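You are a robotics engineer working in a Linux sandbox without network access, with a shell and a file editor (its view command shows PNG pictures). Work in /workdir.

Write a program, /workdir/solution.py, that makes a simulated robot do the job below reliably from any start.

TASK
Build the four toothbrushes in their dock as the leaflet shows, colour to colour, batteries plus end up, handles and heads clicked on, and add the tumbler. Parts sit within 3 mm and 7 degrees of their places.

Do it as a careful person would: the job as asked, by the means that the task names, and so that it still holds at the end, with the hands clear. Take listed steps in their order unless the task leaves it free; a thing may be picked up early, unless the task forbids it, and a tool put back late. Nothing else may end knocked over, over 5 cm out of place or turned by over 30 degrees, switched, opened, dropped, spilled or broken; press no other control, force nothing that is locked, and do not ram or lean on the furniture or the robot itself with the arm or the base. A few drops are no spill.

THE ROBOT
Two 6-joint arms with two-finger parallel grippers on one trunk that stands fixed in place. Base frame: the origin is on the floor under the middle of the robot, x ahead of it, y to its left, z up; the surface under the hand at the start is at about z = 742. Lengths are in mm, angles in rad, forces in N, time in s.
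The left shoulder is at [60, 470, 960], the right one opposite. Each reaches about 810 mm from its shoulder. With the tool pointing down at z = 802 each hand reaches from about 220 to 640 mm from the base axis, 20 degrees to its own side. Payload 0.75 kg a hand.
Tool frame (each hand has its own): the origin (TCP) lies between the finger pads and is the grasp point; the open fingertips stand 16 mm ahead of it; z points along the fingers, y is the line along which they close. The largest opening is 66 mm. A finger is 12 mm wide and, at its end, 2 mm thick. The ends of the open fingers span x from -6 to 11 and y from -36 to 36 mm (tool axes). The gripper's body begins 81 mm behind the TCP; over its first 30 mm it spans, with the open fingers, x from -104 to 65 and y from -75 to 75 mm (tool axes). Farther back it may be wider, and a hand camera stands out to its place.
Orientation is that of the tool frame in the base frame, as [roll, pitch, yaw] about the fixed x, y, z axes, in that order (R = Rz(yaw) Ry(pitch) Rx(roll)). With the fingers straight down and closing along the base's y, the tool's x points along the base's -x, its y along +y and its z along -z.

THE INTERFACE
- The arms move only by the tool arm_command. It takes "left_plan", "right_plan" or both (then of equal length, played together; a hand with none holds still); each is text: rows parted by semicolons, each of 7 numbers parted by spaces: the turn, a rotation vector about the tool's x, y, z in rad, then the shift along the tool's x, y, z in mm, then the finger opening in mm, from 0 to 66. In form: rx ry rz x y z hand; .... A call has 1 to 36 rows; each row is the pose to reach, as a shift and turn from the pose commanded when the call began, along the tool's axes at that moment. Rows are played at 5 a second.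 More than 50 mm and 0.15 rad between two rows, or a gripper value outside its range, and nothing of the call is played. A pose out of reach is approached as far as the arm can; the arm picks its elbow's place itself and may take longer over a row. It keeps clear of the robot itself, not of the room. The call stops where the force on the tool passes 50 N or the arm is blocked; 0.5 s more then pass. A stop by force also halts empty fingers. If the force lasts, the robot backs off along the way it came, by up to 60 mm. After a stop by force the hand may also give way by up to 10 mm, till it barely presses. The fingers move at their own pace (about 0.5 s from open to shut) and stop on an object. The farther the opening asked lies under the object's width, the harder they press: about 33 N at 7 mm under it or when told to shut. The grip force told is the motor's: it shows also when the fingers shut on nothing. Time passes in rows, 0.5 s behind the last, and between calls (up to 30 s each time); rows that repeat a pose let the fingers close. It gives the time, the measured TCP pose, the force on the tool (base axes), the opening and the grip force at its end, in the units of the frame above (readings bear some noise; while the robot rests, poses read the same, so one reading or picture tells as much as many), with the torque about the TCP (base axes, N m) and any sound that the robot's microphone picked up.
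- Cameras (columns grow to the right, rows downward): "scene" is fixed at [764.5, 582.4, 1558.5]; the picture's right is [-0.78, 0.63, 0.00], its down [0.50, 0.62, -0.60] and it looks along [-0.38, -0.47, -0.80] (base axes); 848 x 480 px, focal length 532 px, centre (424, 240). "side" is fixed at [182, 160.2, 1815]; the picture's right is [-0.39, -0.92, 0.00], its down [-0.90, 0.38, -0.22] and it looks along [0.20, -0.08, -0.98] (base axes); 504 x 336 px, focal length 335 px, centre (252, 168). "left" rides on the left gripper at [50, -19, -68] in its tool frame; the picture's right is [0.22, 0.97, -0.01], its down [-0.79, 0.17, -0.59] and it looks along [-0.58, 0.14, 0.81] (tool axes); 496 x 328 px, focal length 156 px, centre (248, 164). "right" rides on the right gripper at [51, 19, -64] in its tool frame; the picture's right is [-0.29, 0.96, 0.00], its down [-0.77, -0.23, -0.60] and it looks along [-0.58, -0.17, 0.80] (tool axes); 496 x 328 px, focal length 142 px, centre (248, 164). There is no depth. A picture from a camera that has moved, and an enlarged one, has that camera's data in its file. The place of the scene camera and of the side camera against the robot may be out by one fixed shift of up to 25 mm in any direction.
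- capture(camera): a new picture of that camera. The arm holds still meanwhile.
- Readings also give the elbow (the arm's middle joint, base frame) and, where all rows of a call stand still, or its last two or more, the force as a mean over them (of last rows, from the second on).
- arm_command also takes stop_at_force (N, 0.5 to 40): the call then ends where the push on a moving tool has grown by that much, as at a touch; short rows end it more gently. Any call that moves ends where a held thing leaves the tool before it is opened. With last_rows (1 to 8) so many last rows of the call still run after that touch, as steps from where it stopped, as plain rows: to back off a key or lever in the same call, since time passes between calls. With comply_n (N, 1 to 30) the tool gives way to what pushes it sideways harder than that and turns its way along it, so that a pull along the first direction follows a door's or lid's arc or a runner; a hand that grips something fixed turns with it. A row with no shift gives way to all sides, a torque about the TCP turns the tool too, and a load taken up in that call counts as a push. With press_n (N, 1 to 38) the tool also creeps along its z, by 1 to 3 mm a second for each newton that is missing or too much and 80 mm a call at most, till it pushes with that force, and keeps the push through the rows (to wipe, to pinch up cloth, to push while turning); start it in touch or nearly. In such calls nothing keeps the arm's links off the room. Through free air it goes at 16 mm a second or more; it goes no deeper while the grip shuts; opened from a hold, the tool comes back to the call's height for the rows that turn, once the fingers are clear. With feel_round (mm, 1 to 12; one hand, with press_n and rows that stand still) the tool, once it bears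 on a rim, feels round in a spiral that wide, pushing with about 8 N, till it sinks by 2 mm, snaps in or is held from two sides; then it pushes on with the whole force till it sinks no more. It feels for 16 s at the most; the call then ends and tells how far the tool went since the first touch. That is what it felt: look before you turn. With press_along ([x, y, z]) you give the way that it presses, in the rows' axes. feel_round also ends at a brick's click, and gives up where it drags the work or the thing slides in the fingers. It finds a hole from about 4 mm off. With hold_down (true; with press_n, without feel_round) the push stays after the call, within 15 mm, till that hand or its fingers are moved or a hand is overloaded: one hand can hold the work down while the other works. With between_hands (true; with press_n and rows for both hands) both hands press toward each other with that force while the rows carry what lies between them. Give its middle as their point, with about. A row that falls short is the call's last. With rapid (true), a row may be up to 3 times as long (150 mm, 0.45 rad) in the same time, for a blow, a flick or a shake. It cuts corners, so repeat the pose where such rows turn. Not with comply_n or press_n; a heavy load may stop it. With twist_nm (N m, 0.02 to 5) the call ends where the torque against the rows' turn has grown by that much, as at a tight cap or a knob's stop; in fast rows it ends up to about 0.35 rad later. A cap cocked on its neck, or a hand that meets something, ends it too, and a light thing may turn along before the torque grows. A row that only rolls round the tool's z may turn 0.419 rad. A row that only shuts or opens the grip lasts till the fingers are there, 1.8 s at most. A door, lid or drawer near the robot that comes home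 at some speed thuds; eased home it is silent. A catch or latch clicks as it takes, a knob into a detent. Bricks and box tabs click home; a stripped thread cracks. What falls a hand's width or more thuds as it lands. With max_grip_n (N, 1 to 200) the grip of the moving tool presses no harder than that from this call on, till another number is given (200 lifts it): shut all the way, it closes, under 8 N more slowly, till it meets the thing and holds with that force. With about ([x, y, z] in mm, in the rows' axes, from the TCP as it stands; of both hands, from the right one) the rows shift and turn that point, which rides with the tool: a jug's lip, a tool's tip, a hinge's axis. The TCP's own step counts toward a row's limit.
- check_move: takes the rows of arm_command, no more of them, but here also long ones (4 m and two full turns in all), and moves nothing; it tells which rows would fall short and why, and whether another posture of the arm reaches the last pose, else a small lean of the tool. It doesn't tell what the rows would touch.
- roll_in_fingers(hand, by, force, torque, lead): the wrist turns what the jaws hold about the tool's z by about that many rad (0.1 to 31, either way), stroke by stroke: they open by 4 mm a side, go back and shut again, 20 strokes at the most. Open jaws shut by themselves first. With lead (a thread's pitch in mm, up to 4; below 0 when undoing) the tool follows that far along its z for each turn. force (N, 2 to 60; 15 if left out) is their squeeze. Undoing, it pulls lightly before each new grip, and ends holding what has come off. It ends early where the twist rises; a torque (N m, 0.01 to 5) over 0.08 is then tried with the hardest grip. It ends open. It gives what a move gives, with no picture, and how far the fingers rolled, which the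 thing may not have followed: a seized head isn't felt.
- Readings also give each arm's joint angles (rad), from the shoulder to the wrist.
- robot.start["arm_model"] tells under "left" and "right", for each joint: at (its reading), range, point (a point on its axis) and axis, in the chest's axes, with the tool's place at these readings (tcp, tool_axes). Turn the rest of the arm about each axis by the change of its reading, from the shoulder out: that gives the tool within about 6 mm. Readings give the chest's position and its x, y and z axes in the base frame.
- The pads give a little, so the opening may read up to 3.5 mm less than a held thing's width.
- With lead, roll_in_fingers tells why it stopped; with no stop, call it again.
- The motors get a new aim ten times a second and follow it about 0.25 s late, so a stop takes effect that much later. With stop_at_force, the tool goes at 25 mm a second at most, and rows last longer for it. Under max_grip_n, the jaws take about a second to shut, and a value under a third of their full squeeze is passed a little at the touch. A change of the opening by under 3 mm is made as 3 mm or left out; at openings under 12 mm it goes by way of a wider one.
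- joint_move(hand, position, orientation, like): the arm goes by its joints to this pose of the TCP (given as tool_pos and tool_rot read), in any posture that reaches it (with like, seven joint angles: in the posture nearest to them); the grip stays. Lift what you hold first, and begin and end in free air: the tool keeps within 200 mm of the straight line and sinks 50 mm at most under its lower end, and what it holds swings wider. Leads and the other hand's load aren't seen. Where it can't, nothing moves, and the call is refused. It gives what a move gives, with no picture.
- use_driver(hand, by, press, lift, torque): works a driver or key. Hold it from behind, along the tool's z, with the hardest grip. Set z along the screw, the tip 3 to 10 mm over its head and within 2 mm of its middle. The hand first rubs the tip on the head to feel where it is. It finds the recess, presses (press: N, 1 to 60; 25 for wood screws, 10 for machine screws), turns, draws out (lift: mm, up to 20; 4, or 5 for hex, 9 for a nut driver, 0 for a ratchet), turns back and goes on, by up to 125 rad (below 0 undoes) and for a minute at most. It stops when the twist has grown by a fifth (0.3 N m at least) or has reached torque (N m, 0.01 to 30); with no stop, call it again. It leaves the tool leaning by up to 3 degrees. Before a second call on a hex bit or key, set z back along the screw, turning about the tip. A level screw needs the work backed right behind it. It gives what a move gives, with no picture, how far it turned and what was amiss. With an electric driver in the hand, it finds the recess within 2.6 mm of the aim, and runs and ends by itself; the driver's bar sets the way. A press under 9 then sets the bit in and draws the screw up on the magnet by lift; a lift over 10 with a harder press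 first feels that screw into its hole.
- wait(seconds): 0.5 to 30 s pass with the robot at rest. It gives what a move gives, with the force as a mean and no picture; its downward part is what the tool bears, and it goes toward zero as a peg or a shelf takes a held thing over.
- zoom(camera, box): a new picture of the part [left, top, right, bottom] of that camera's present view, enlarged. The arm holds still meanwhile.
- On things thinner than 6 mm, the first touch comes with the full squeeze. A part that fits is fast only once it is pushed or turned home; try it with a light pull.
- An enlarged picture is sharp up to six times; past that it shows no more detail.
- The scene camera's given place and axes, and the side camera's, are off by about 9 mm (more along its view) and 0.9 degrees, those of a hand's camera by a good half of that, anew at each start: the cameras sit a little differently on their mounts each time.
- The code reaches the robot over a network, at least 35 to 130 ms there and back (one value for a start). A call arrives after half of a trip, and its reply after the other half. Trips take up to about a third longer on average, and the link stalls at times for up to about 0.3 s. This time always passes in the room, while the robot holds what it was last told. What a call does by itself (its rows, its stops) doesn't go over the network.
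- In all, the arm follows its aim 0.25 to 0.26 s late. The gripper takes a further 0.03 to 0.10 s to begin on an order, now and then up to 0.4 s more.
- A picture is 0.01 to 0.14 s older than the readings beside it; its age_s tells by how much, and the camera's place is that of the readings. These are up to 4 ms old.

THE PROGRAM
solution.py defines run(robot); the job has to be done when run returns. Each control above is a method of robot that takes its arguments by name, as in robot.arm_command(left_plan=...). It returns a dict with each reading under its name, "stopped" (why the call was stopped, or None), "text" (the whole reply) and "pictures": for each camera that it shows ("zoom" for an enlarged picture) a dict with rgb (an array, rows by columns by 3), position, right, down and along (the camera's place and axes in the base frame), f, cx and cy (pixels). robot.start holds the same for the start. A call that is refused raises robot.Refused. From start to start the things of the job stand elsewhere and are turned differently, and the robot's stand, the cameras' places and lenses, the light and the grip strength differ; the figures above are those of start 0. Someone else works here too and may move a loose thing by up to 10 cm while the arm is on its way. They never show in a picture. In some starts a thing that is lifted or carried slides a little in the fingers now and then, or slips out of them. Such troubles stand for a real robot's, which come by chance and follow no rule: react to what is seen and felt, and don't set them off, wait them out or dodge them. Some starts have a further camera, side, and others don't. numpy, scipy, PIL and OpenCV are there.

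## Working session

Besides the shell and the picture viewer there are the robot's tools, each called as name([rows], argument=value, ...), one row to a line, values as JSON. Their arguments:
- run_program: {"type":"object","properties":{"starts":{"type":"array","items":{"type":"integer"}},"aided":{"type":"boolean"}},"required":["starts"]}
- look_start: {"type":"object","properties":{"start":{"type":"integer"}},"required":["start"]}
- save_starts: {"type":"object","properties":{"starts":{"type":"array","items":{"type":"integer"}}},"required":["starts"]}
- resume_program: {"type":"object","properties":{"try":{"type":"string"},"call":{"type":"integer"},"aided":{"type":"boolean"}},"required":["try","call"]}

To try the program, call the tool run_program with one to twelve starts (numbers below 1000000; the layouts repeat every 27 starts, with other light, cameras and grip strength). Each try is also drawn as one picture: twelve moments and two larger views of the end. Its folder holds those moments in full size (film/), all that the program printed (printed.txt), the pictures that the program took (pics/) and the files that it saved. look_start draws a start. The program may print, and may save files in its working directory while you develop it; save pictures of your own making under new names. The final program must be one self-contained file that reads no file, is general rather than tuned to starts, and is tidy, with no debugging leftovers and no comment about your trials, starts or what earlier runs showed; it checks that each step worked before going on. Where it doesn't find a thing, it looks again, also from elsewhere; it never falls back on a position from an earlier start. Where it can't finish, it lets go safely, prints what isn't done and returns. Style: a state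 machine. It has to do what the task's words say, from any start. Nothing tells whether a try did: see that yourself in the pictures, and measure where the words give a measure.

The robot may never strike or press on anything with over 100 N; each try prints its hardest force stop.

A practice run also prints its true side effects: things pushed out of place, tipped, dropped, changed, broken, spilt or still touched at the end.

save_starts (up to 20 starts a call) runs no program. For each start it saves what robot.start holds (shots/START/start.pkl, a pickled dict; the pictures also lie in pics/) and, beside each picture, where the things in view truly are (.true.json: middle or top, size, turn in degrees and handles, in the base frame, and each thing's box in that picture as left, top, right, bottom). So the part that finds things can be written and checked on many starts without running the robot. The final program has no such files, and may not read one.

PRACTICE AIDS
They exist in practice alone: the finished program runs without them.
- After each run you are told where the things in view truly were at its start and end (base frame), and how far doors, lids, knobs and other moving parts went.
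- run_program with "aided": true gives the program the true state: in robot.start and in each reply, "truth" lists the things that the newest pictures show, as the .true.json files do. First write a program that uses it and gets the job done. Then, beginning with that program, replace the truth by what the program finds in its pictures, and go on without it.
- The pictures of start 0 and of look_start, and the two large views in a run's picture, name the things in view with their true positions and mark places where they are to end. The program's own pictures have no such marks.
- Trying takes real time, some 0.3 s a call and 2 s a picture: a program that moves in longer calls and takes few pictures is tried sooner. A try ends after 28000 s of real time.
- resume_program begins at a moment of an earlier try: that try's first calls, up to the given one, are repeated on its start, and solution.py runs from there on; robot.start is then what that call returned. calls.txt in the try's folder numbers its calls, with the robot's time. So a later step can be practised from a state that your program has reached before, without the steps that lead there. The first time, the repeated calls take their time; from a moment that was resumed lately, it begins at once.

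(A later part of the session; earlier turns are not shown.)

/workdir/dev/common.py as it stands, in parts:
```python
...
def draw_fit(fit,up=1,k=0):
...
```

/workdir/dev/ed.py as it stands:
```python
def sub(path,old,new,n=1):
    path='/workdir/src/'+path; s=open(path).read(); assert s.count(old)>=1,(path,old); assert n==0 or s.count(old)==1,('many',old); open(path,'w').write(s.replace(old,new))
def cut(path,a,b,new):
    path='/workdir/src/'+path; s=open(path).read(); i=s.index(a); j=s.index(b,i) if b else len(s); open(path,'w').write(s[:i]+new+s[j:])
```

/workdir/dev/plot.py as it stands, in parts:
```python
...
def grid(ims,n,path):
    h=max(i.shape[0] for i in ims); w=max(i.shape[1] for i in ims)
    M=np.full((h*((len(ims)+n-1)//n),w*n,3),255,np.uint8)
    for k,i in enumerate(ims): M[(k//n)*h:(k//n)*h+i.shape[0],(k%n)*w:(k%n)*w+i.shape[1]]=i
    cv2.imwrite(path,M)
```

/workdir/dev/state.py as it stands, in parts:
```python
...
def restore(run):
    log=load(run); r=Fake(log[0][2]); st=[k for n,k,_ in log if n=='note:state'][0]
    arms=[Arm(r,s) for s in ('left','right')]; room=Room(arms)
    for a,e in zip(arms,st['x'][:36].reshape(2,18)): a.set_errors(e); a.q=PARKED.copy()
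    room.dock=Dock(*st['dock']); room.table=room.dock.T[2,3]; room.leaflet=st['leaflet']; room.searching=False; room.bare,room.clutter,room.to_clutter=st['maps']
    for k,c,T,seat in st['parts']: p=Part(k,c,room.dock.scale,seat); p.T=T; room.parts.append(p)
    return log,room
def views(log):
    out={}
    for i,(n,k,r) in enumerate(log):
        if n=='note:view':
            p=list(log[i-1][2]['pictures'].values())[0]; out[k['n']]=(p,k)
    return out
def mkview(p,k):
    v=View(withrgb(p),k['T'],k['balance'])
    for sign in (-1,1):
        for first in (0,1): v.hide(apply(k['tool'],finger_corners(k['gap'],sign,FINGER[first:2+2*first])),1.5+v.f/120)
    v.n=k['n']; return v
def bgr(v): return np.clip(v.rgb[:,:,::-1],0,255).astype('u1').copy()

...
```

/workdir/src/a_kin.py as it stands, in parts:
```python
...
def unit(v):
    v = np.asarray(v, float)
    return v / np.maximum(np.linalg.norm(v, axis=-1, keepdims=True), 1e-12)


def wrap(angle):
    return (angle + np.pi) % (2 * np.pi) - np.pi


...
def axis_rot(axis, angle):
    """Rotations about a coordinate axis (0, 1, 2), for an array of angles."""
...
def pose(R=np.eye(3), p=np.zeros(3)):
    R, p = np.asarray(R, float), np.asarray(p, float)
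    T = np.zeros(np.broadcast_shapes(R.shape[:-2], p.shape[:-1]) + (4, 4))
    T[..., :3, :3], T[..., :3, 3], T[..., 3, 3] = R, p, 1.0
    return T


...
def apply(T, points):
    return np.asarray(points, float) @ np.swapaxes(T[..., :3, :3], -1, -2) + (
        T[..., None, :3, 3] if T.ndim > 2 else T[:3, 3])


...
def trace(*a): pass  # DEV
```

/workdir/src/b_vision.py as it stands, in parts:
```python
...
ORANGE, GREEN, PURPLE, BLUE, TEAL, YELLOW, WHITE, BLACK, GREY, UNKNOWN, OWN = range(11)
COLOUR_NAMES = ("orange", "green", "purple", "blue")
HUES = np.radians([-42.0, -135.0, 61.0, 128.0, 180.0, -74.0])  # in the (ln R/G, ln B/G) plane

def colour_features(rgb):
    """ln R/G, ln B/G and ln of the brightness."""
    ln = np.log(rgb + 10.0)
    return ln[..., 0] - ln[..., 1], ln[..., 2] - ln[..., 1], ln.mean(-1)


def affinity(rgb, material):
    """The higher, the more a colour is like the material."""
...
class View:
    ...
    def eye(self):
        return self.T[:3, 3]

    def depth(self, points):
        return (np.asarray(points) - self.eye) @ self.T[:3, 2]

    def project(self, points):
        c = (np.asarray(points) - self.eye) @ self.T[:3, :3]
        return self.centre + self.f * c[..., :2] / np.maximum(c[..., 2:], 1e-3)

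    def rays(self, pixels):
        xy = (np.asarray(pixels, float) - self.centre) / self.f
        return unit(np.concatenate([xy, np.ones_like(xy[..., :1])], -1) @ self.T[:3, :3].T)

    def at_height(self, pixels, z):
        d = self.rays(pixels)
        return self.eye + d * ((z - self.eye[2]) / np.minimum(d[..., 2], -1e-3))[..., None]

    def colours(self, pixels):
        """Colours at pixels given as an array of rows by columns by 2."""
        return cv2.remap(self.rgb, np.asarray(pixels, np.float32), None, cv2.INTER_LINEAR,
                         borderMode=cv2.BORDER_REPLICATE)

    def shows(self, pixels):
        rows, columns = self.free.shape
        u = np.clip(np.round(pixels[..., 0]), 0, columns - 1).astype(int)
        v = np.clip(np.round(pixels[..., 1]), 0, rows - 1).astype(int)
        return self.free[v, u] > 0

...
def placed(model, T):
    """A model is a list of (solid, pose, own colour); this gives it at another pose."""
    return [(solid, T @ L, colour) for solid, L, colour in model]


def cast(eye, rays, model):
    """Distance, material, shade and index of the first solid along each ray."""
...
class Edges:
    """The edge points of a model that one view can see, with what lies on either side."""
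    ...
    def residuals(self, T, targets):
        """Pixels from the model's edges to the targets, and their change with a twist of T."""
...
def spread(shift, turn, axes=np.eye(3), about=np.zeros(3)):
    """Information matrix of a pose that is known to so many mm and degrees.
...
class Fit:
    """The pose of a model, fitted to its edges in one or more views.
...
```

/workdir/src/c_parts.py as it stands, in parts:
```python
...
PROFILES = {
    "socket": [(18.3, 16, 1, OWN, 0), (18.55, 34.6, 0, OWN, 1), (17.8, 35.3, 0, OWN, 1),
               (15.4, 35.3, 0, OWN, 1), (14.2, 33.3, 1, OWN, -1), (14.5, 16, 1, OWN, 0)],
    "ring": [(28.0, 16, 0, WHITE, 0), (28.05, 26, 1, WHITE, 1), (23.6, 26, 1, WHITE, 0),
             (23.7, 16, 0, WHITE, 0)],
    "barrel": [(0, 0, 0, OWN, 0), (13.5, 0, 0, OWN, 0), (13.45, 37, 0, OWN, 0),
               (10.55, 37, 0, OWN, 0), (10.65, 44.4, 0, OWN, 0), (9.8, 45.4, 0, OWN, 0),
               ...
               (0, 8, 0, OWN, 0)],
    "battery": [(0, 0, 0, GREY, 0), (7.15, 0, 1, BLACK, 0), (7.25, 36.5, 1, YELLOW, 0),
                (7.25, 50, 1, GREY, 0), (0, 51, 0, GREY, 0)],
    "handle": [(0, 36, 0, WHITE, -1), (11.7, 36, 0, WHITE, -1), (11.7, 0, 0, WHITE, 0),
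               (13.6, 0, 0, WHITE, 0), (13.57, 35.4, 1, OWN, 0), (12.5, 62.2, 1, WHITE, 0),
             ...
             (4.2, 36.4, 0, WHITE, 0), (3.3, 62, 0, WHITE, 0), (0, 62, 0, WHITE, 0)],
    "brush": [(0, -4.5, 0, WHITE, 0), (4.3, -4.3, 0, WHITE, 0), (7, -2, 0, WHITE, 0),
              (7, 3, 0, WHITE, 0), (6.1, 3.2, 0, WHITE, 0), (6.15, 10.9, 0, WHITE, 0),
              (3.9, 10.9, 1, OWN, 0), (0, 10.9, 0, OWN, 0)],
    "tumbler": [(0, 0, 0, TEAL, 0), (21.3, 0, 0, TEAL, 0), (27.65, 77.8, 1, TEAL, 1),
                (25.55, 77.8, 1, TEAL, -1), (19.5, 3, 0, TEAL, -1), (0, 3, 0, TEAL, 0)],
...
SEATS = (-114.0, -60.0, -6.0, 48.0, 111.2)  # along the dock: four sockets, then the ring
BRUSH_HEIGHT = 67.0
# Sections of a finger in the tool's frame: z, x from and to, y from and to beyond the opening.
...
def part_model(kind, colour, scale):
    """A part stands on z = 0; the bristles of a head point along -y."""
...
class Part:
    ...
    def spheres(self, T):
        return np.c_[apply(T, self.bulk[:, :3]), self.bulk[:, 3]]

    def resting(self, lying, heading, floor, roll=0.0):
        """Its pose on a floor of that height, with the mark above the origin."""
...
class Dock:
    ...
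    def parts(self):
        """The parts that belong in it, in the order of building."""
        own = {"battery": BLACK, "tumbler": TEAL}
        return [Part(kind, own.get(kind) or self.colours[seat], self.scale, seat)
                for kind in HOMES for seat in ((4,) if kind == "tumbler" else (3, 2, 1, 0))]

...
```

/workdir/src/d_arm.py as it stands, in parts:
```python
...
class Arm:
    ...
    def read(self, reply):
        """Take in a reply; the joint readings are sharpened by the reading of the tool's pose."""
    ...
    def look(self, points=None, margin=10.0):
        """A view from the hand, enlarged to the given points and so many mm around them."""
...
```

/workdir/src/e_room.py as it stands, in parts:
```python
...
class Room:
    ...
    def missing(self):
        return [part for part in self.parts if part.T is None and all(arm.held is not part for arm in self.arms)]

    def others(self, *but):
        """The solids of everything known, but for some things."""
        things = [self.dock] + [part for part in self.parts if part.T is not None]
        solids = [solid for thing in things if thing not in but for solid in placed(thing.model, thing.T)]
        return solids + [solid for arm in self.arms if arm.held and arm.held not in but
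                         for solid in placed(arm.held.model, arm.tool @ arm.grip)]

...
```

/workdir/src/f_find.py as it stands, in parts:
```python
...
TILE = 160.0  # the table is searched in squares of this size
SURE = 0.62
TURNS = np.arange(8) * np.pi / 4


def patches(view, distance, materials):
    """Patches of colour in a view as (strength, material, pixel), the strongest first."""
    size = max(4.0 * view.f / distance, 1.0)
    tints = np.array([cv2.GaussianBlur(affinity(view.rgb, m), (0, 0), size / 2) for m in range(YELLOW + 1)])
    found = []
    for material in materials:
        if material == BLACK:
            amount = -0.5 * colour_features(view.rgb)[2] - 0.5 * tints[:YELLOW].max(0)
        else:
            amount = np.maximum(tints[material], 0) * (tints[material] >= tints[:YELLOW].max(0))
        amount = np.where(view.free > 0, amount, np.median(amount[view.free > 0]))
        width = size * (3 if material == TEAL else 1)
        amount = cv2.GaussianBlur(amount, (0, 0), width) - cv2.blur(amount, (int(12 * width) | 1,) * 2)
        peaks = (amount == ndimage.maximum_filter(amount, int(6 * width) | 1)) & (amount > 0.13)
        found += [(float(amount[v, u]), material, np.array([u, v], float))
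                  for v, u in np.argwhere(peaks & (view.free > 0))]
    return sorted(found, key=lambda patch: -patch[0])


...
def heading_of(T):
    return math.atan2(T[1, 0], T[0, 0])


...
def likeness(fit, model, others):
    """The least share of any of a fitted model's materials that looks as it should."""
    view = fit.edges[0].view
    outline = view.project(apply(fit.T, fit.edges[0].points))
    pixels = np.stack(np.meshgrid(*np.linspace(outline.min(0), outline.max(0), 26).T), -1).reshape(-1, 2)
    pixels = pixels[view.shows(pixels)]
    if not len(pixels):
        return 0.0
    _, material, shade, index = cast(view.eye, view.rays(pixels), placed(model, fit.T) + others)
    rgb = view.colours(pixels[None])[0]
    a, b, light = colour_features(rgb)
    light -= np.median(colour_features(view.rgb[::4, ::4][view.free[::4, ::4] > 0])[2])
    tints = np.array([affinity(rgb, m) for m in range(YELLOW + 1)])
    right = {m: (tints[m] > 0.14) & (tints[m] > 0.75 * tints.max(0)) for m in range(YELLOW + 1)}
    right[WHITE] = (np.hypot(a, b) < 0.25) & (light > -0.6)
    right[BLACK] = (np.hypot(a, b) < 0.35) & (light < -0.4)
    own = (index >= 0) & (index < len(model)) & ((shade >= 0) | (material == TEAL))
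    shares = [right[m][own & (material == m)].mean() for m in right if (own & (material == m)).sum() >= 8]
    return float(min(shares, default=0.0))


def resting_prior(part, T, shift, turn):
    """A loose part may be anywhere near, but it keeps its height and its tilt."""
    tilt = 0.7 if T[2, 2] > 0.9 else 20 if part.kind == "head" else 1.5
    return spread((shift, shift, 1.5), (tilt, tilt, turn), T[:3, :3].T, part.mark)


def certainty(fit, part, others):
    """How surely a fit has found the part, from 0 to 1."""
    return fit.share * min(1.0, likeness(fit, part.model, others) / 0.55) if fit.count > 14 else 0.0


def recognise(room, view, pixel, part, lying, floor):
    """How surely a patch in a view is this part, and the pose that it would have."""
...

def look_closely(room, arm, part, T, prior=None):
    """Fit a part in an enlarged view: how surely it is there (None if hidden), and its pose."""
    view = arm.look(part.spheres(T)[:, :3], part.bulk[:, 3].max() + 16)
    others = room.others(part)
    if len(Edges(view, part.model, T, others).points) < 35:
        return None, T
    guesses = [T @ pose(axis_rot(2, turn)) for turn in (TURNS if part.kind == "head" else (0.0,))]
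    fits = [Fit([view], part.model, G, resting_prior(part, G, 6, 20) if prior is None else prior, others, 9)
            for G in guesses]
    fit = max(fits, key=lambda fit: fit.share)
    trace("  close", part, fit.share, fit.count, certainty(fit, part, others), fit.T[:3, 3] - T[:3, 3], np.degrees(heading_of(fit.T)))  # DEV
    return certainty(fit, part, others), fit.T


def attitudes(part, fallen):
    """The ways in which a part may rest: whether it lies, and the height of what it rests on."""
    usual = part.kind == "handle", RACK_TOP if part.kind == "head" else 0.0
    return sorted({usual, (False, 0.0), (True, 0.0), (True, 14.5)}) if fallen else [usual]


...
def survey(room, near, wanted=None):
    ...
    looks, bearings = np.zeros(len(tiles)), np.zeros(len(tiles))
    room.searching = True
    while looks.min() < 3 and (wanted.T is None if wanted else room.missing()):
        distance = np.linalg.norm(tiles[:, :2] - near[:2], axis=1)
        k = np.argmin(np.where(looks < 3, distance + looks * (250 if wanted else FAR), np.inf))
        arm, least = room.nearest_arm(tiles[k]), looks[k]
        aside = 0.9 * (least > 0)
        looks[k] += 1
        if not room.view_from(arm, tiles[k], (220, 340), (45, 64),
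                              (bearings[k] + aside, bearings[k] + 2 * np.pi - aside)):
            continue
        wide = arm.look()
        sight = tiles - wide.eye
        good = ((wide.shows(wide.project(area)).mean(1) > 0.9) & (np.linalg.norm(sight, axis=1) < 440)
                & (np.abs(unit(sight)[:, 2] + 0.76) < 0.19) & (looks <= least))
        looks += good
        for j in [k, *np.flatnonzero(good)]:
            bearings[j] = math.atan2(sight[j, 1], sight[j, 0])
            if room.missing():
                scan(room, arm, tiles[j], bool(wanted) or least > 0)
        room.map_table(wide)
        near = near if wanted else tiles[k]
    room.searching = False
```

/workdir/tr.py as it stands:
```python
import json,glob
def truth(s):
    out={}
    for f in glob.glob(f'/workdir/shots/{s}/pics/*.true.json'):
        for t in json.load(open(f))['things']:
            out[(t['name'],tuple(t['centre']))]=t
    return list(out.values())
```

View /workdir/v/a.png

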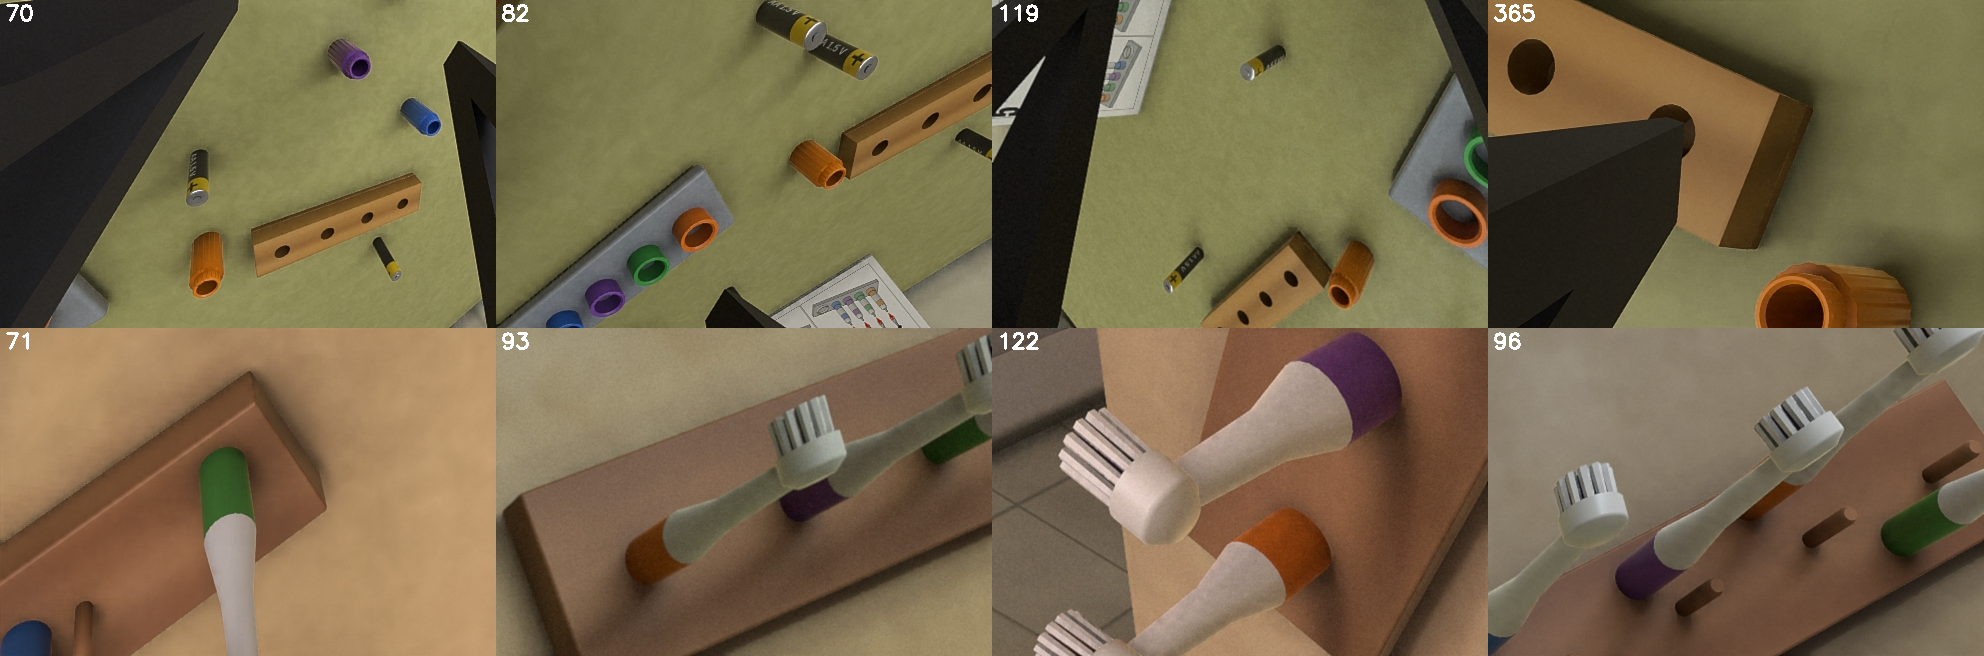

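```bash
cd /workdir/dev && cat > an30.py <<'E'
from state import *
import collections
ims=[]
for run,n in (('012_start1',118),('012_start2',65),('012_start2',203),('012_start4',85),('012_start7',76),('012_start7',244),('012_start9',122),('012_start9',158)):
    log,room=restore(run); v=mkview(*views(log)[n]); p=room.parts[-1]
    f=Fit([v],p.model,p.T,resting_prior(p,p.T,6,20),room.others(p),9); ims.append(draw_fit(f))
grid(ims,4,'../v/a.png')
S=collections.defaultdict(list)
for d in sorted(glob.glob('../runs/012_*')):
    run=os.path.basename(d); log,room=restore(run); V=views(log)
    for l in open(d+'/trace.txt'):
        m=re.search(r'\[(\d+)\] +close ((?:\w+ )?\w+) ([\d.]+) (\d+) ([\d.]+)',l)
        if m and float(m[5])>.75 and m[2]!='battery':
            p=[p for p in room.parts if str(p)==m[2]][0]; v=mkview(*V[int(m[1])]); px=np.stack(np.meshgrid(np.arange(0,496,6.),np.arange(0,328,6.)),-1).reshape(-1,2); px=px[v.shows(px)]
            _,mat,sh,ix=cast(v.eye,v.rays(px),placed(p.model,p.T)+room.others(p)); k=(mat==p.colour)&(sh>=0)&(ix==0)
            if k.sum()>5:
                c=v.colours(px[k][None])[0]; a,b,_=colour_features(c); S[p.colour].append((np.degrees(wrap(np.arctan2(np.median(b),np.median(a))-HUES[p.colour])+HUES[p.colour]),np.percentile(affinity(c,p.colour),40),np.percentile(a,40)))
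for c,v in S.items(): print(c,np.percentile(v,[0,10,50,90,100],axis=0).T.ravel())
E
python an30.py
```

```text
3 [109.55 118.27 132.08 142.59 150.66   0.08   0.23   0.47   0.59   0.6   -0.76  -0.57  -0.41  -0.24  -0.16]
2 [34.88 40.65 52.18 62.4  68.84  0.16  0.23  0.44  0.63  0.77  0.16  0.25  0.34  0.44  0.47]
1 [-135.14 -131.86 -125.53 -113.76 -101.54    0.34    0.4     0.61    0.83    0.88   -0.67   -0.63   -0.53   -0.37   -0.21]
0 [-62.83 -60.75 -55.79 -44.32 -39.14   0.4    0.64   0.74   0.81   0.91   0.33   0.46   0.55   0.6    0.65]
4 [156.4  179.49 193.51 199.03 202.57   0.15   0.21   0.33   0.4    0.49  -0.58  -0.57  -0.46  -0.38  -0.31]
```

View /workdir/v/a.png

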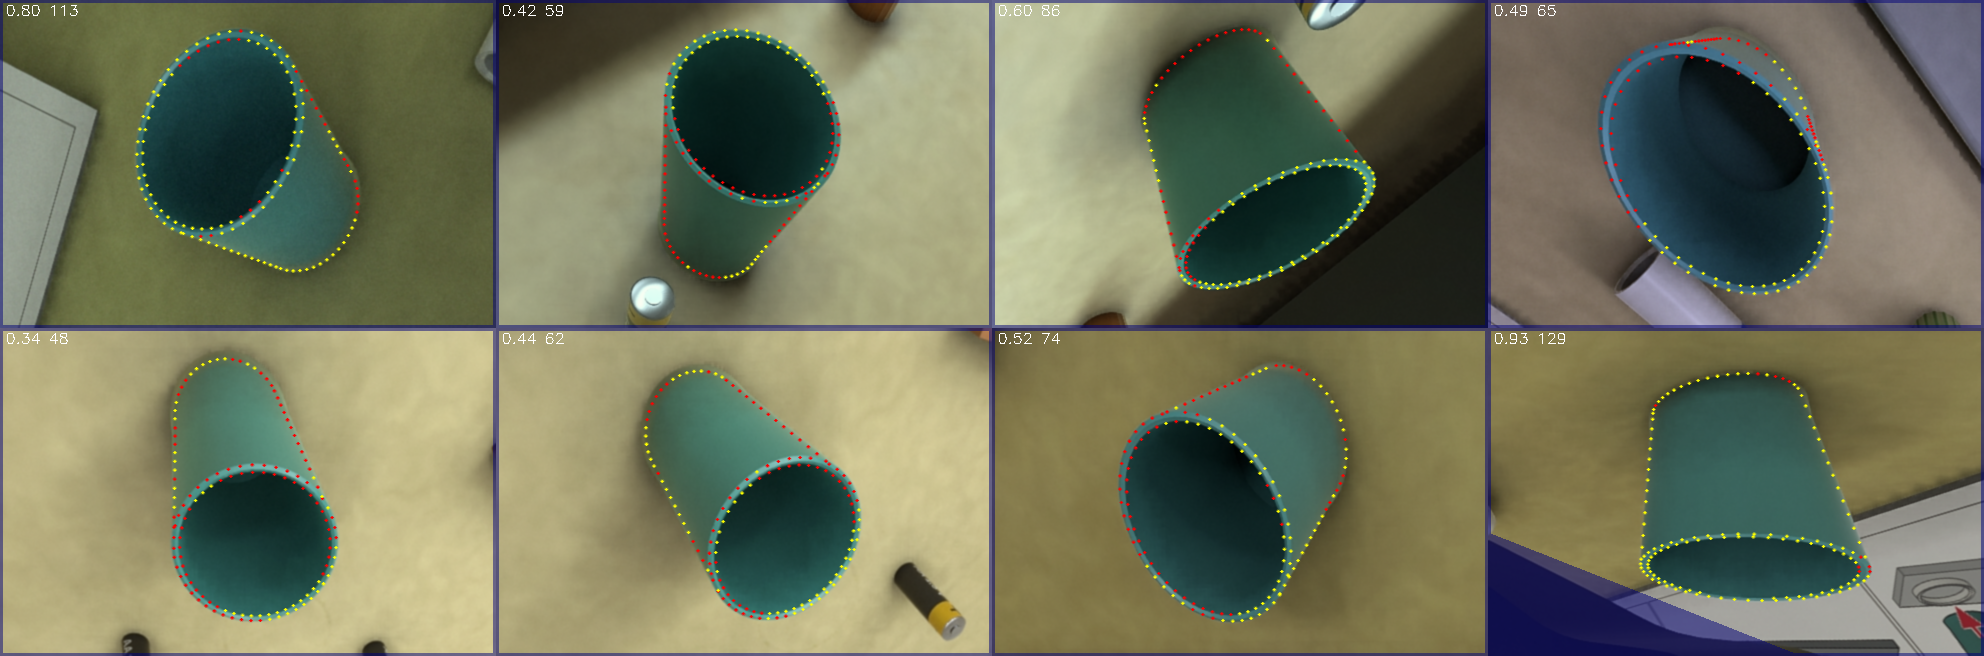

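```bash
cd /workdir/dev && cat > an31.py <<'E'
from state import *
from tr import truth
for d in sorted(glob.glob('../runs/012_*')):
    run=os.path.basename(d); log,room=restore(run); V=views(log); s=int(run.split('start')[1]); p=room.parts[-1]
    print(run,'scale %.3f true %.3f'%(p.scale,truth(s)[0]['size'][0]/300),[t['size'] for t in truth(s) if 'tumbler' in t['name']],end=' ')
    for l in open(d+'/trace.txt'):
        m=re.search(r'\[(\d+)\] +close tumbler ([\d.]+) (\d+) ([\d.]+)',l)
        if m and int(m[3])>50:
            v=mkview(*V[int(m[1])]); R=[]
            for k in (.96,.98,1,1.02,1.04):
                f=Fit([v],part_model('tumbler',TEAL,p.scale*k),p.T,resting_prior(p,p.T,6,20),room.others(p),9); R.append(f.share)
            f=Fit([v],p.model,p.T,spread(10,1),room.others(p),9);f=Fit([v],p.model,f.T,spread(10,1),room.others(p),9)
            print(np.array(R),'free %.2f z %.1f'%(f.share,f.T[2,3]-room.table),end=' ')
    print()
E
python an31.py
```

```text
012_start0 scale 0.986 true 0.990 [[55.0, 54.0, 77.0]] 
012_start1 scale 0.908 true 0.910 [[51.0, 50.0, 71.0]] [0.4  0.55 0.8  0.67 0.39] free 0.90 z 2.3 
012_start12 scale 1.038 true 1.043 [[58.0, 57.0, 81.0]] [0.48 0.62 0.96 0.67 0.55] free 0.98 z 0.9 
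012_start13 scale 0.988 true 0.990 [[55.0, 54.0, 77.0]] 
012_start2 scale 0.891 true 0.893 [[50.0, 49.0, 70.0]] [0.31 0.43 0.42 0.88 0.48] free 0.89 z 3.1 [0.33 0.51 0.6  0.88 0.53] free 0.96 z 2.8 [0.41 0.51 0.64 0.81 0.51] free 0.86 z 3.2 
012_start3 scale 1.010 true 1.013 [[57.0, 55.0, 79.0]] [0.41 0.68 0.93 0.77 0.67] free 0.96 z 0.9 
012_start4 scale 1.031 true 1.037 [[58.0, 56.0, 81.0]] [0.36 0.47 0.49 0.67 0.35] free 0.87 z 2.6 [0.33 0.45 0.76 0.69 0.34] free 0.84 z 2.7 
012_start5 scale 0.958 true 0.960 [[54.0, 52.0, 75.0]] [0.38 0.5  0.91 0.65 0.25] free 0.93 z 1.8 
012_start6 scale 1.028 true 1.033 [[58.0, 56.0, 80.0]] [0.44 0.65 0.96 0.63 0.24] free 0.95 z 1.6 
012_start7 scale 0.964 true 0.967 [[54.0, 53.0, 75.0]] [0.36 0.48 0.34 0.8  0.42] free 0.82 z 2.5 [0.42 0.58 0.44 0.82 0.44] free 0.86 z 2.5 
012_start8 scale 0.933 true 0.937 [[52.0, 51.0, 73.0]] [0.32 0.54 0.9  0.62 0.52] free 0.94 z 0.4 
012_start9 scale 0.924 true 0.930 [[52.0, 51.0, 72.0]] [0.37 0.43 0.52 0.67 0.4 ] free 0.89 z 2.9 [0.53 0.84 0.93 0.86 0.56] free 0.92 z 1.1 
```

```bash
cd /workdir/dev && cat > an32.py <<'E'
from state import *
import collections
S=collections.defaultdict(list)
for d in sorted(glob.glob('../runs/012_*')):
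    run=os.path.basename(d); log,room=restore(run); V=views(log)
    for l in open(d+'/trace.txt'):
        m=re.search(r'\[(\d+)\] +close ((?:\w+ )?\w+) ([\d.]+) (\d+) ([\d.]+)',l)
        if m and float(m[5])>.62:
            v=mkview(*V[int(m[1])]); P=[p for p in room.parts if str(p)==m[2]]; p=min(P,key=lambda p:np.linalg.norm(v.project(apply(p.T,p.mark))-(248,164)))
            f=Fit([v],p.model,p.T,spread(10,1.5),room.others(p),9);f=Fit([v],p.model,f.T,spread(10,1.5),room.others(p),9)
            z=apply(f.T,p.mark)[2]-apply(p.resting(p.kind=='handle',0,room.table+12.5*p.scale*(p.kind=='head')),p.mark)[2]
            if f.share>.75: S[p.kind].append((z,100*z/(v.eye[2]-apply(f.T,p.mark)[2]),f.share,v.f/v.depth(apply(f.T,p.mark))))
for c,v in S.items(): print(c,len(v),np.percentile(v,[10,50,90],axis=0).T.ravel())
E
python an32.py
```

```text
barrel 45 [-3.5  -2.47 -0.85 -1.51 -1.08 -0.43  0.9   0.94  0.98  2.8   3.68  4.32]
battery 48 [-1.19 -0.07  1.51 -0.53 -0.03  0.62  0.85  0.95  0.99  2.69  3.44  4.45]
handle 48 [-2.   -1.13 -0.34 -0.77 -0.45 -0.12  0.88  0.93  0.97  2.16  2.54  3.17]
head 55 [-2.28 -0.96  1.04 -1.01 -0.45  0.49  0.85  0.92  0.99  2.67  3.4   4.2 ]
tumbler 12 [0.56 1.66 2.65 0.24 0.81 1.24 0.85 0.92 0.96 2.7  3.18 3.64]
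```

```bash
cd /workdir/dev && cat > an33.py <<'E'
from state import *
import collections,c_parts
S=collections.defaultdict(list)
for d in sorted(glob.glob('../runs/012_*')):
    run=os.path.basename(d); log,room=restore(run); V=views(log)
    for l in open(d+'/trace.txt'):
        m=re.search(r'\[(\d+)\] +close ((?:\w+ )?\w+) ([\d.]+) (\d+) ([\d.]+)',l)
        if m and float(m[5])>.62:
            v=mkview(*V[int(m[1])]); P=[p for p in room.parts if str(p)==m[2]]; p=min(P,key=lambda p:np.linalg.norm(v.project(apply(p.T,p.mark))-(248,164)))
            if (p.T[2,2]<.9)==(p.kind=='handle'): S[p.kind].append((v,p,room.others(p),room.table))
for kind,L in S.items():
    P0=list(PROFILES[kind]); print(kind,end=': ')
    for kr in (.975,.9875,1,1.0125,1.025):
        PROFILES[kind]=[(r[0]*kr,*r[1:]) for r in P0]; R=[]
        for v,p,o,table in L[::1 if kind=='tumbler' else 2]:
            m=part_model(kind,p.colour,p.scale); f=Fit([v],m,p.T,spread(10,1.5),o,3);f=Fit([v],m,f.T,spread(10,1.5),o,1)
            z=apply(f.T,p.mark)[2]-apply(p.resting(p.kind=='handle',0,table+12.5*p.scale*(p.kind=='head')),p.mark)[2]
            r=f.edges[0].residuals(f.T,f.matches[0][0])[0]; R.append((np.minimum(abs(r),1.5).mean(),100*z/(v.eye[2]-apply(f.T,p.mark)[2])))
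        R=np.array(R); print(kr,'%.3f %.2f'%(R[:,0].mean(),np.median(R[:,1])),end=' | ')
    PROFILES[kind]=P0; print()
E
python an33.py
```

```text
barrel: 0.975 0.385 0.97 | 0.9875 0.359 -0.06 | 1 0.344 -1.00 | 1.0125 0.342 -1.93 | 1.025 0.356 -2.86 | 
battery: 0.975 0.339 1.87 | 0.9875 0.316 0.96 | 1 0.311 0.04 | 1.0125 0.319 -0.83 | 1.025 0.348 -1.68 | 
handle: 0.975 0.445 1.05 | 0.9875 0.366 0.29 | 1 0.308 -0.50 | 1.0125 0.332 -1.18 | 1.025 0.408 -1.83 | 
head: 0.975 0.451 0.44 | 0.9875 0.398 0.03 | 1 0.367 -0.44 | 1.0125 0.372 -0.84 | 1.025 0.424 -1.17 | 
tumbler: 0.975 0.383 2.90 | 0.9875 0.372 1.74 | 1 0.348 0.81 | 1.0125 0.358 -0.02 | 1.025 0.397 -0.96 | 
```

```bash
cd /workdir/dev && cat > p1.py <<'E'
from ed import *
cut('c_parts.py','    "barrel": [(0, 0, 0, OWN','    "battery": [','''    "barrel": [(0, 0, 0, OWN, 0), (13.35, 0, 0, OWN, 0), (13.3, 36.7, 0, OWN, 0),
               (10.45, 36.7, 0, OWN, 0), (10.55, 44.0, 0, OWN, 0), (9.7, 45.0, 0, OWN, 0),
               (8.6, 45.0, 0, OWN, 0), (7.8, 43.9, 1, OWN, -1), (7.8, 8, 0, OWN, -1),
               (0, 8, 0, OWN, 0)],
''')
cut('c_parts.py','    "handle": [(0, 36','    "brush": [','''    "handle": [(0, 36, 0, WHITE, -1), (11.65, 36, 0, WHITE, -1), (11.65, 0, 0, WHITE, 0),
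               (13.53, 0, 0, WHITE, 0), (13.5, 35.2, 1, OWN, 0), (12.44, 61.9, 1, WHITE, 0),
               (11.24, 73.3, 0, WHITE, 0), (7.56, 80.7, 0, WHITE, 0), (3.05, 80.7, 0, GREY, 0),
               (3.05, 95.8, 0, GREY, 0), (1.15, 98.0, 0, GREY, 0), (0, 98.0, 0, GREY, 0)],
    "head": [(0, 0, 0, OWN, 0), (6.92, 0, 0, OWN, 0), (7.02, 19.5, 1, WHITE, 0),
             (4.2, 36.2, 0, WHITE, 0), (3.3, 62, 0, WHITE, 0), (0, 62, 0, WHITE, 0)],
''')
cut('c_parts.py','    "tumbler": [(0, 0','}\nPLATE','''    "tumbler": [(0, 0, 0, TEAL, 0), (21.45, 0, 0, TEAL, 0), (27.87, 78.4, 1, TEAL, 1),
                (25.75, 78.4, 1, TEAL, -1), (19.6, 3, 0, TEAL, -1), (0, 3, 0, TEAL, 0)],
''')
sub('c_parts.py','BRUSH_HEIGHT = 67.0','BRUSH_HEIGHT = 66.7')
sub('b_vision.py','[-42.0, -135.0, 61.0, 128.0, 180.0, -74.0]','[-48.0, -130.0, 54.0, 128.0, 186.0, -74.0]')
sub('f_find.py','''def patches(view, distance, materials):
''','''def patches(view, distance, materials):
''')
cut('f_find.py','        amount = cv2.GaussianBlur(amount, (0, 0), width) - cv2','    return sorted(found','''        around = cv2.blur(amount, (int(20 * width) | 1,) * 2)
        smooth = cv2.GaussianBlur(amount, (0, 0), width)
        peaks = (smooth == ndimage.maximum_filter(smooth, int(6 * width) | 1)) & (smooth > around + 0.13)
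        if material == ORANGE:
            peaks &= amount > WOOD
        for v, u in np.argwhere(peaks & (view.free > 0)):
            first = np.maximum((v - int(8 * width), u - int(8 * width)), 0)
            window = smooth[first[0]:v + int(8 * width), first[1]:u + int(8 * width)]
            regions = ndimage.label(window > 0.7 * smooth[v, u] + 0.3 * around[v, u])[0]
            middle = first + np.argwhere(regions == regions[v - first[0], u - first[1]]).mean(0)
            found.append((float(smooth[v, u] - around[v, u]), material, middle[::-1]))
''')
sub('f_find.py','SURE = 0.62\n','SURE = 0.62\nWOOD = 0.52  # wood looks at most this orange\n')
sub('f_find.py','''    right[WHITE] =''','''    right[ORANGE] &= tints[ORANGE] > WOOD + 0.05
    right[WHITE] =''')
E
python p1.py; cat > an34.py <<'E'
from state import *
import collections
from tr import truth
S=collections.Counter(); bad=[]
for d in sorted(glob.glob('../runs/012_*')):
    run=os.path.basename(d); log,room=restore(run); V=views(log)
    if run=='012_start1': room.parts[3].T=pose(p=[463,140,room.table])
    close={int(m) for m in re.findall(r'\[(\d+)\] +close',open(d+'/trace.txt').read())}
    for n,(pp,k) in V.items():
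        if n<52 or n>170 or n in close or pp['f']<170: continue
        v=mkview(pp,k); c=v.at_height(np.array([248,164.]),room.table+27); P=patches(v,np.linalg.norm(c-v.eye)+20,[0,1,2,3,4,7]); used=set()
        for p in room.parts:
            m=apply(p.T,p.mark); near=[i for i,(s,mat,px) in enumerate(P) if mat==p.colour and np.linalg.norm(v.at_height(px,m[2])-m)<45]; used|=set(near)
            if abs(m-c).max()<90 and v.shows(v.project(p.spheres(p.T)[:,:3])).all():
                r=[recognise(room,v,P[i][2],p,*attitudes(p,False)[0]) for i in near]; ok=any(s>.4 and np.linalg.norm(apply(T,p.mark)-m)<12 for s,T in r)
                S[p.kind,'ok' if ok else 'nofit' if near else 'nopatch']+=1
                if not ok:
                    im=bgr(v); cv2.circle(im,tuple(v.project(m).astype(int)),25,(0,0,255)); [cv2.circle(im,tuple(P[i][2].astype(int)),2,(255,255,255),-1) for i in near]; cv2.putText(im,f'{run} {n} {p} {[round(x[0],2) for x in r]}',(5,15),0,.5,(255,255,255)); bad.append(im)
        for i,(s,mat,px) in enumerate(P):
            if i not in used and abs(v.at_height(px,room.table+20)-c).max()<128 and np.isinf(cast(v.eye,v.rays(px[None]),room.others())[0][0]): S['false',mat]+=1
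print(sorted(S.items(),key=str)); grid(bad[::max(1,len(bad)//12)][:12],4,'../v/a.png')
E
time python an34.py
```

```text
[(('barrel', 'ok'), 98), (('battery', 'nofit'), 7), (('battery', 'ok'), 83), (('false', 0), 263), (('false', 1), 40), (('false', 2), 17), (('false', 3), 18), (('false', 4), 7), (('false', 7), 1614), (('handle', 'ok'), 64), (('head', 'nofit'), 3), (('head', 'nopatch'), 18), (('head', 'ok'), 51), (('tumbler', 'nopatch'), 1), (('tumbler', 'ok'), 15)]
real	1m15.302s
user	1m14.092s
sys	0m1.302s
```

View /workdir/v/a.png

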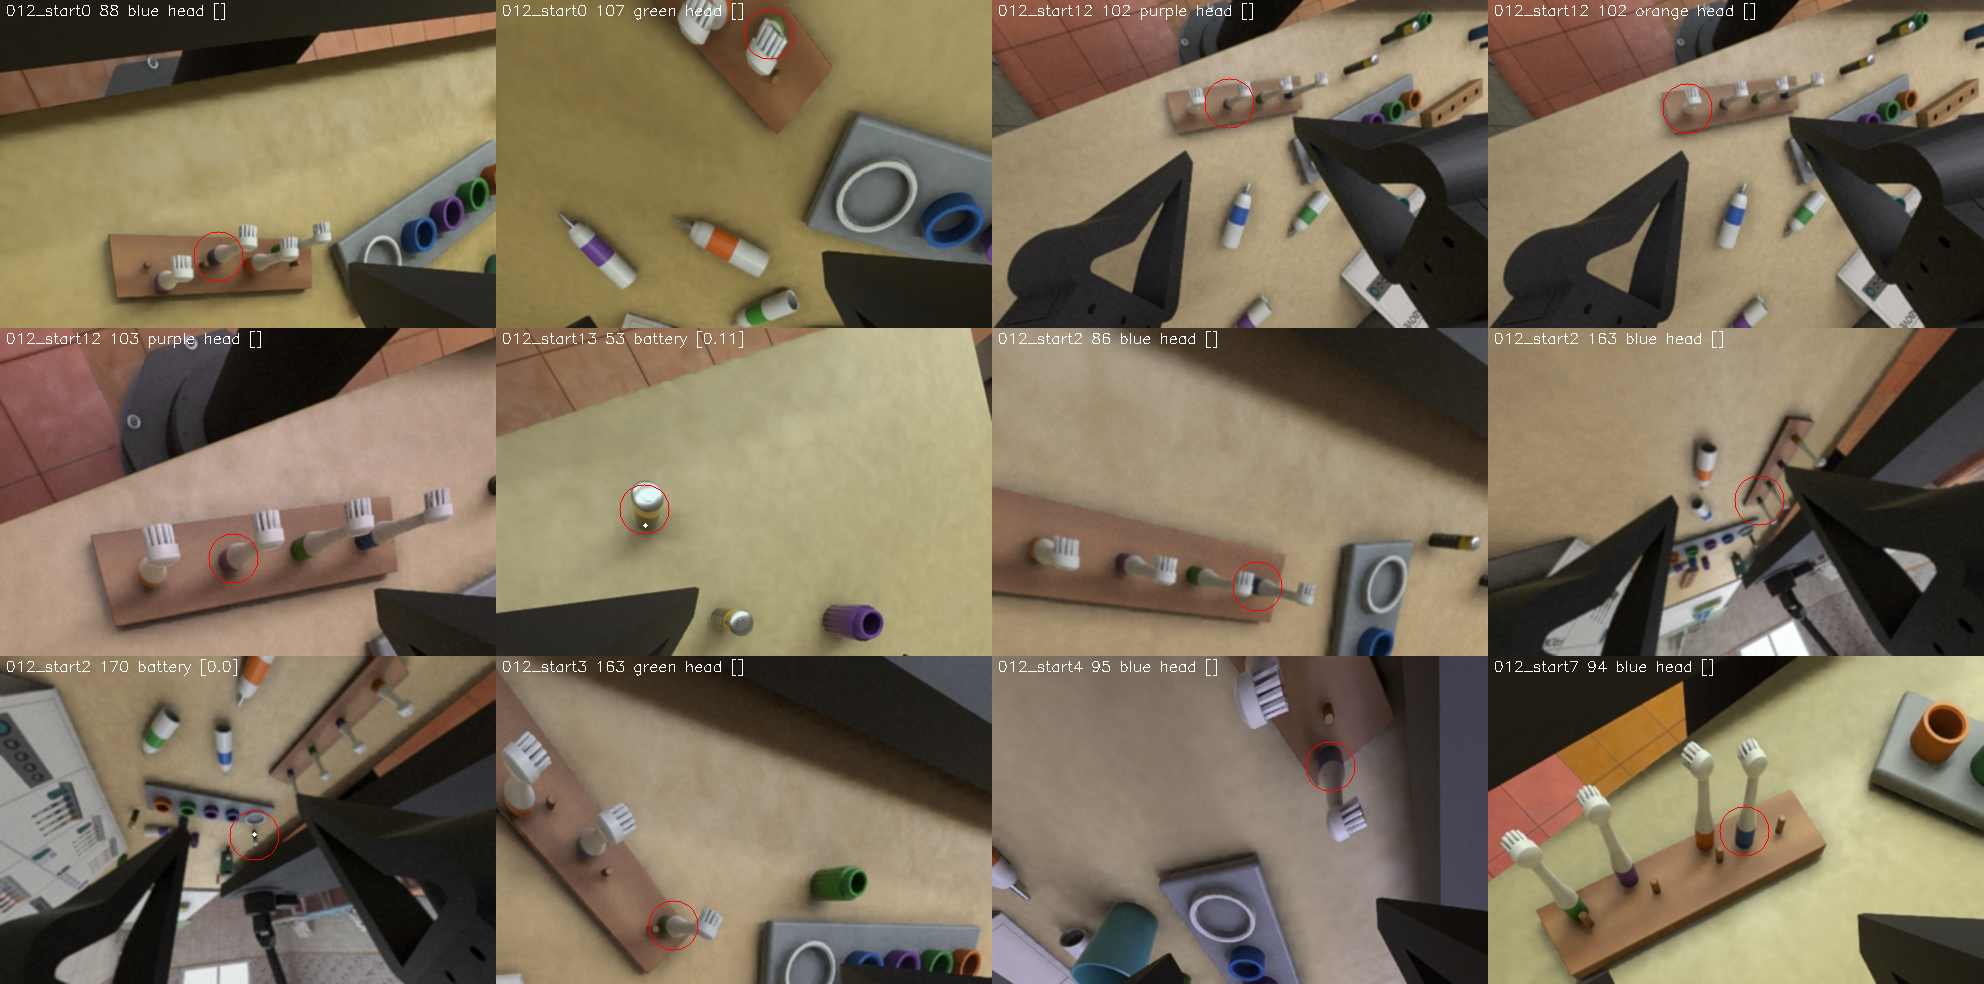

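```bash
cd /workdir/dev && cat > p2.py <<'E'
from ed import *
sub('f_find.py','size = max(4.0 * view.f / distance, 1.0)','size = max(3.5 * view.f / distance, 1.0)')
sub('f_find.py','(0, 0), size / 2) for m','(0, 0), size / 3) for m')
sub('f_find.py',"""        peaks = (smooth == ndimage.maximum_filter(smooth, int(6 * width) | 1)) & (smooth > around + 0.13)
""","""        peaks = smooth == ndimage.maximum_filter(smooth, int(6 * width) | 1)
        peaks &= smooth > around + {ORANGE: 0.13, BLACK: 0.2}.get(material, 0.05)
""")
sub('f_find.py','''    return spread((shift, shift, 1.5),''','''    return spread((shift, shift, 2.0),''')
cut('f_find.py','def look_closely(','def attitudes','''def look_closely(room, arm, part, T, prior=None, least_shown=0.75):
    """Fit a part in an enlarged view: how surely it is there (None if hidden), and its pose."""
    middles = part.spheres(T)[:, :3]
    view, others = arm.look(middles, part.bulk[:, 3].max() + 16), room.others(part)
    shown = view.shows(view.project(middles)) & (
        cast(view.eye, unit(middles - view.eye), others)[0] > np.linalg.norm(middles - view.eye, axis=1) - 30)
    if shown.mean() < least_shown or len(Edges(view, part.model, T, others).points) < 30 or (
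            part.kind == "head" and not shown[-1]):
        trace("  hidden", part, shown * 1)  # DEV
        return None, T
    guesses = [T @ pose(axis_rot(2, turn)) for turn in (TURNS if part.kind == "head" else (0.0,))]
    fits = [Fit([view], part.model, G, resting_prior(part, G, 6, 20) if prior is None else prior, others, 12)
            for G in guesses]
    fit = max(fits, key=lambda fit: fit.share)
    trace("  close", part, fit.share, fit.count, certainty(fit, part, others), fit.T[:3, 3] - T[:3, 3], np.degrees(heading_of(fit.T)))  # DEV
    return certainty(fit, part, others), fit.T


''')
sub('f_find.py','''(220, 340), (45, 64),''','''(220, 340), (36, 52) if least else (45, 62),''')
sub('f_find.py','''        near = near if wanted else tiles[k]
''','''        if not wanted:
            lacking = {part.kind for part in room.missing()}
            fellows = [part.T[:3, 3] for part in room.parts if part.kind in lacking and part.T is not None]
            near = np.mean(fellows, 0) if fellows and looks.min() > 0 else tiles[k]
''')
sub('f_find.py','bool(wanted) or least > 0)','bool(wanted) or least > 1)')
E
python p2.py; python an34.py; cat an15.py | head -20
```

```text
[(('barrel', 'ok'), 98), (('battery', 'nofit'), 5), (('battery', 'nopatch'), 3), (('battery', 'ok'), 82), (('false', 0), 342), (('false', 1), 105), (('false', 2), 73), (('false', 3), 53), (('false', 4), 38), (('false', 7), 998), (('handle', 'ok'), 64), (('head', 'nofit'), 7), (('head', 'nopatch'), 9), (('head', 'ok'), 56), (('tumbler', 'nopatch'), 1), (('tumbler', 'ok'), 15)]
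from ba import *
from tr import truth
ims=[]
for s in range(14):
    S=pickle.load(open(f'/workdir/shots/{s}/start.pkl','rb')); t=[t for t in truth(s) if 'dock' in t['name']][0]
    D=pose(axis_rot(2,np.radians(t['yaw'])),[*t['centre'][:2],t['foot_top_z'][0]]); sc=t['size'][0]/300; m=dock_model((0,1,2,3),sc)
    for c in ('left','right','scene'):
        p=S['pictures'][c]; v=View(p)
        fing=[np.nan]*3
        if c!='scene':
            T=read_pose(S,c); X=mount(S,c); v=View(p,T@X)
            for sg in (-1,1): v.hide(apply(T,finger_corners(66,sg)),0)
            k=cv2.erode(1-v.free,np.ones((9,9)))>0; fing=np.array(colour_features(v.rgb[k].mean(0)))
        f=Fit([v],m,D,spread(10,4,about=apply(inverse(D),v.eye)),search=35)
        px=np.stack(np.meshgrid(np.arange(0,v.free.shape[1]),np.arange(0,v.free.shape[0])),-1).reshape(-1,2); px=px[v.shows(px)]; _,mat,sh,_=cast(v.eye,v.rays(px),placed(m,f.T)); F=np.array(colour_features(v.rgb[px[:,1],px[:,0]])).T
        R=np.array([np.median(F[mat==c],0) if (mat==c).any() else [np.nan]*3 for c in (0,1,2,3,GREY,UNKNOWN)])
        rgb=v.rgb.reshape(-1,3); mn=rgb.min(1); w=np.array(colour_features(rgb[mn>=np.percentile(mn,99)].mean(0)))
        rel=R[:,:2]-R[4,:2]
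        if c=='right' or s<4: print(s,c[:2],'%.2f'%f.share,'grey',R[4],'wp',w,'fing',fing[:2],'hue',np.degrees(np.arctan2(rel[:,1],rel[:,0]))[[0,1,2,3,5]].round(),'chr',np.hypot(*rel.T)[[0,1,2,3,5]])
    if s<12: ims.append(S['pictures']['right' if s%2 else 'left']['rgb'][:,:,::-1])
```

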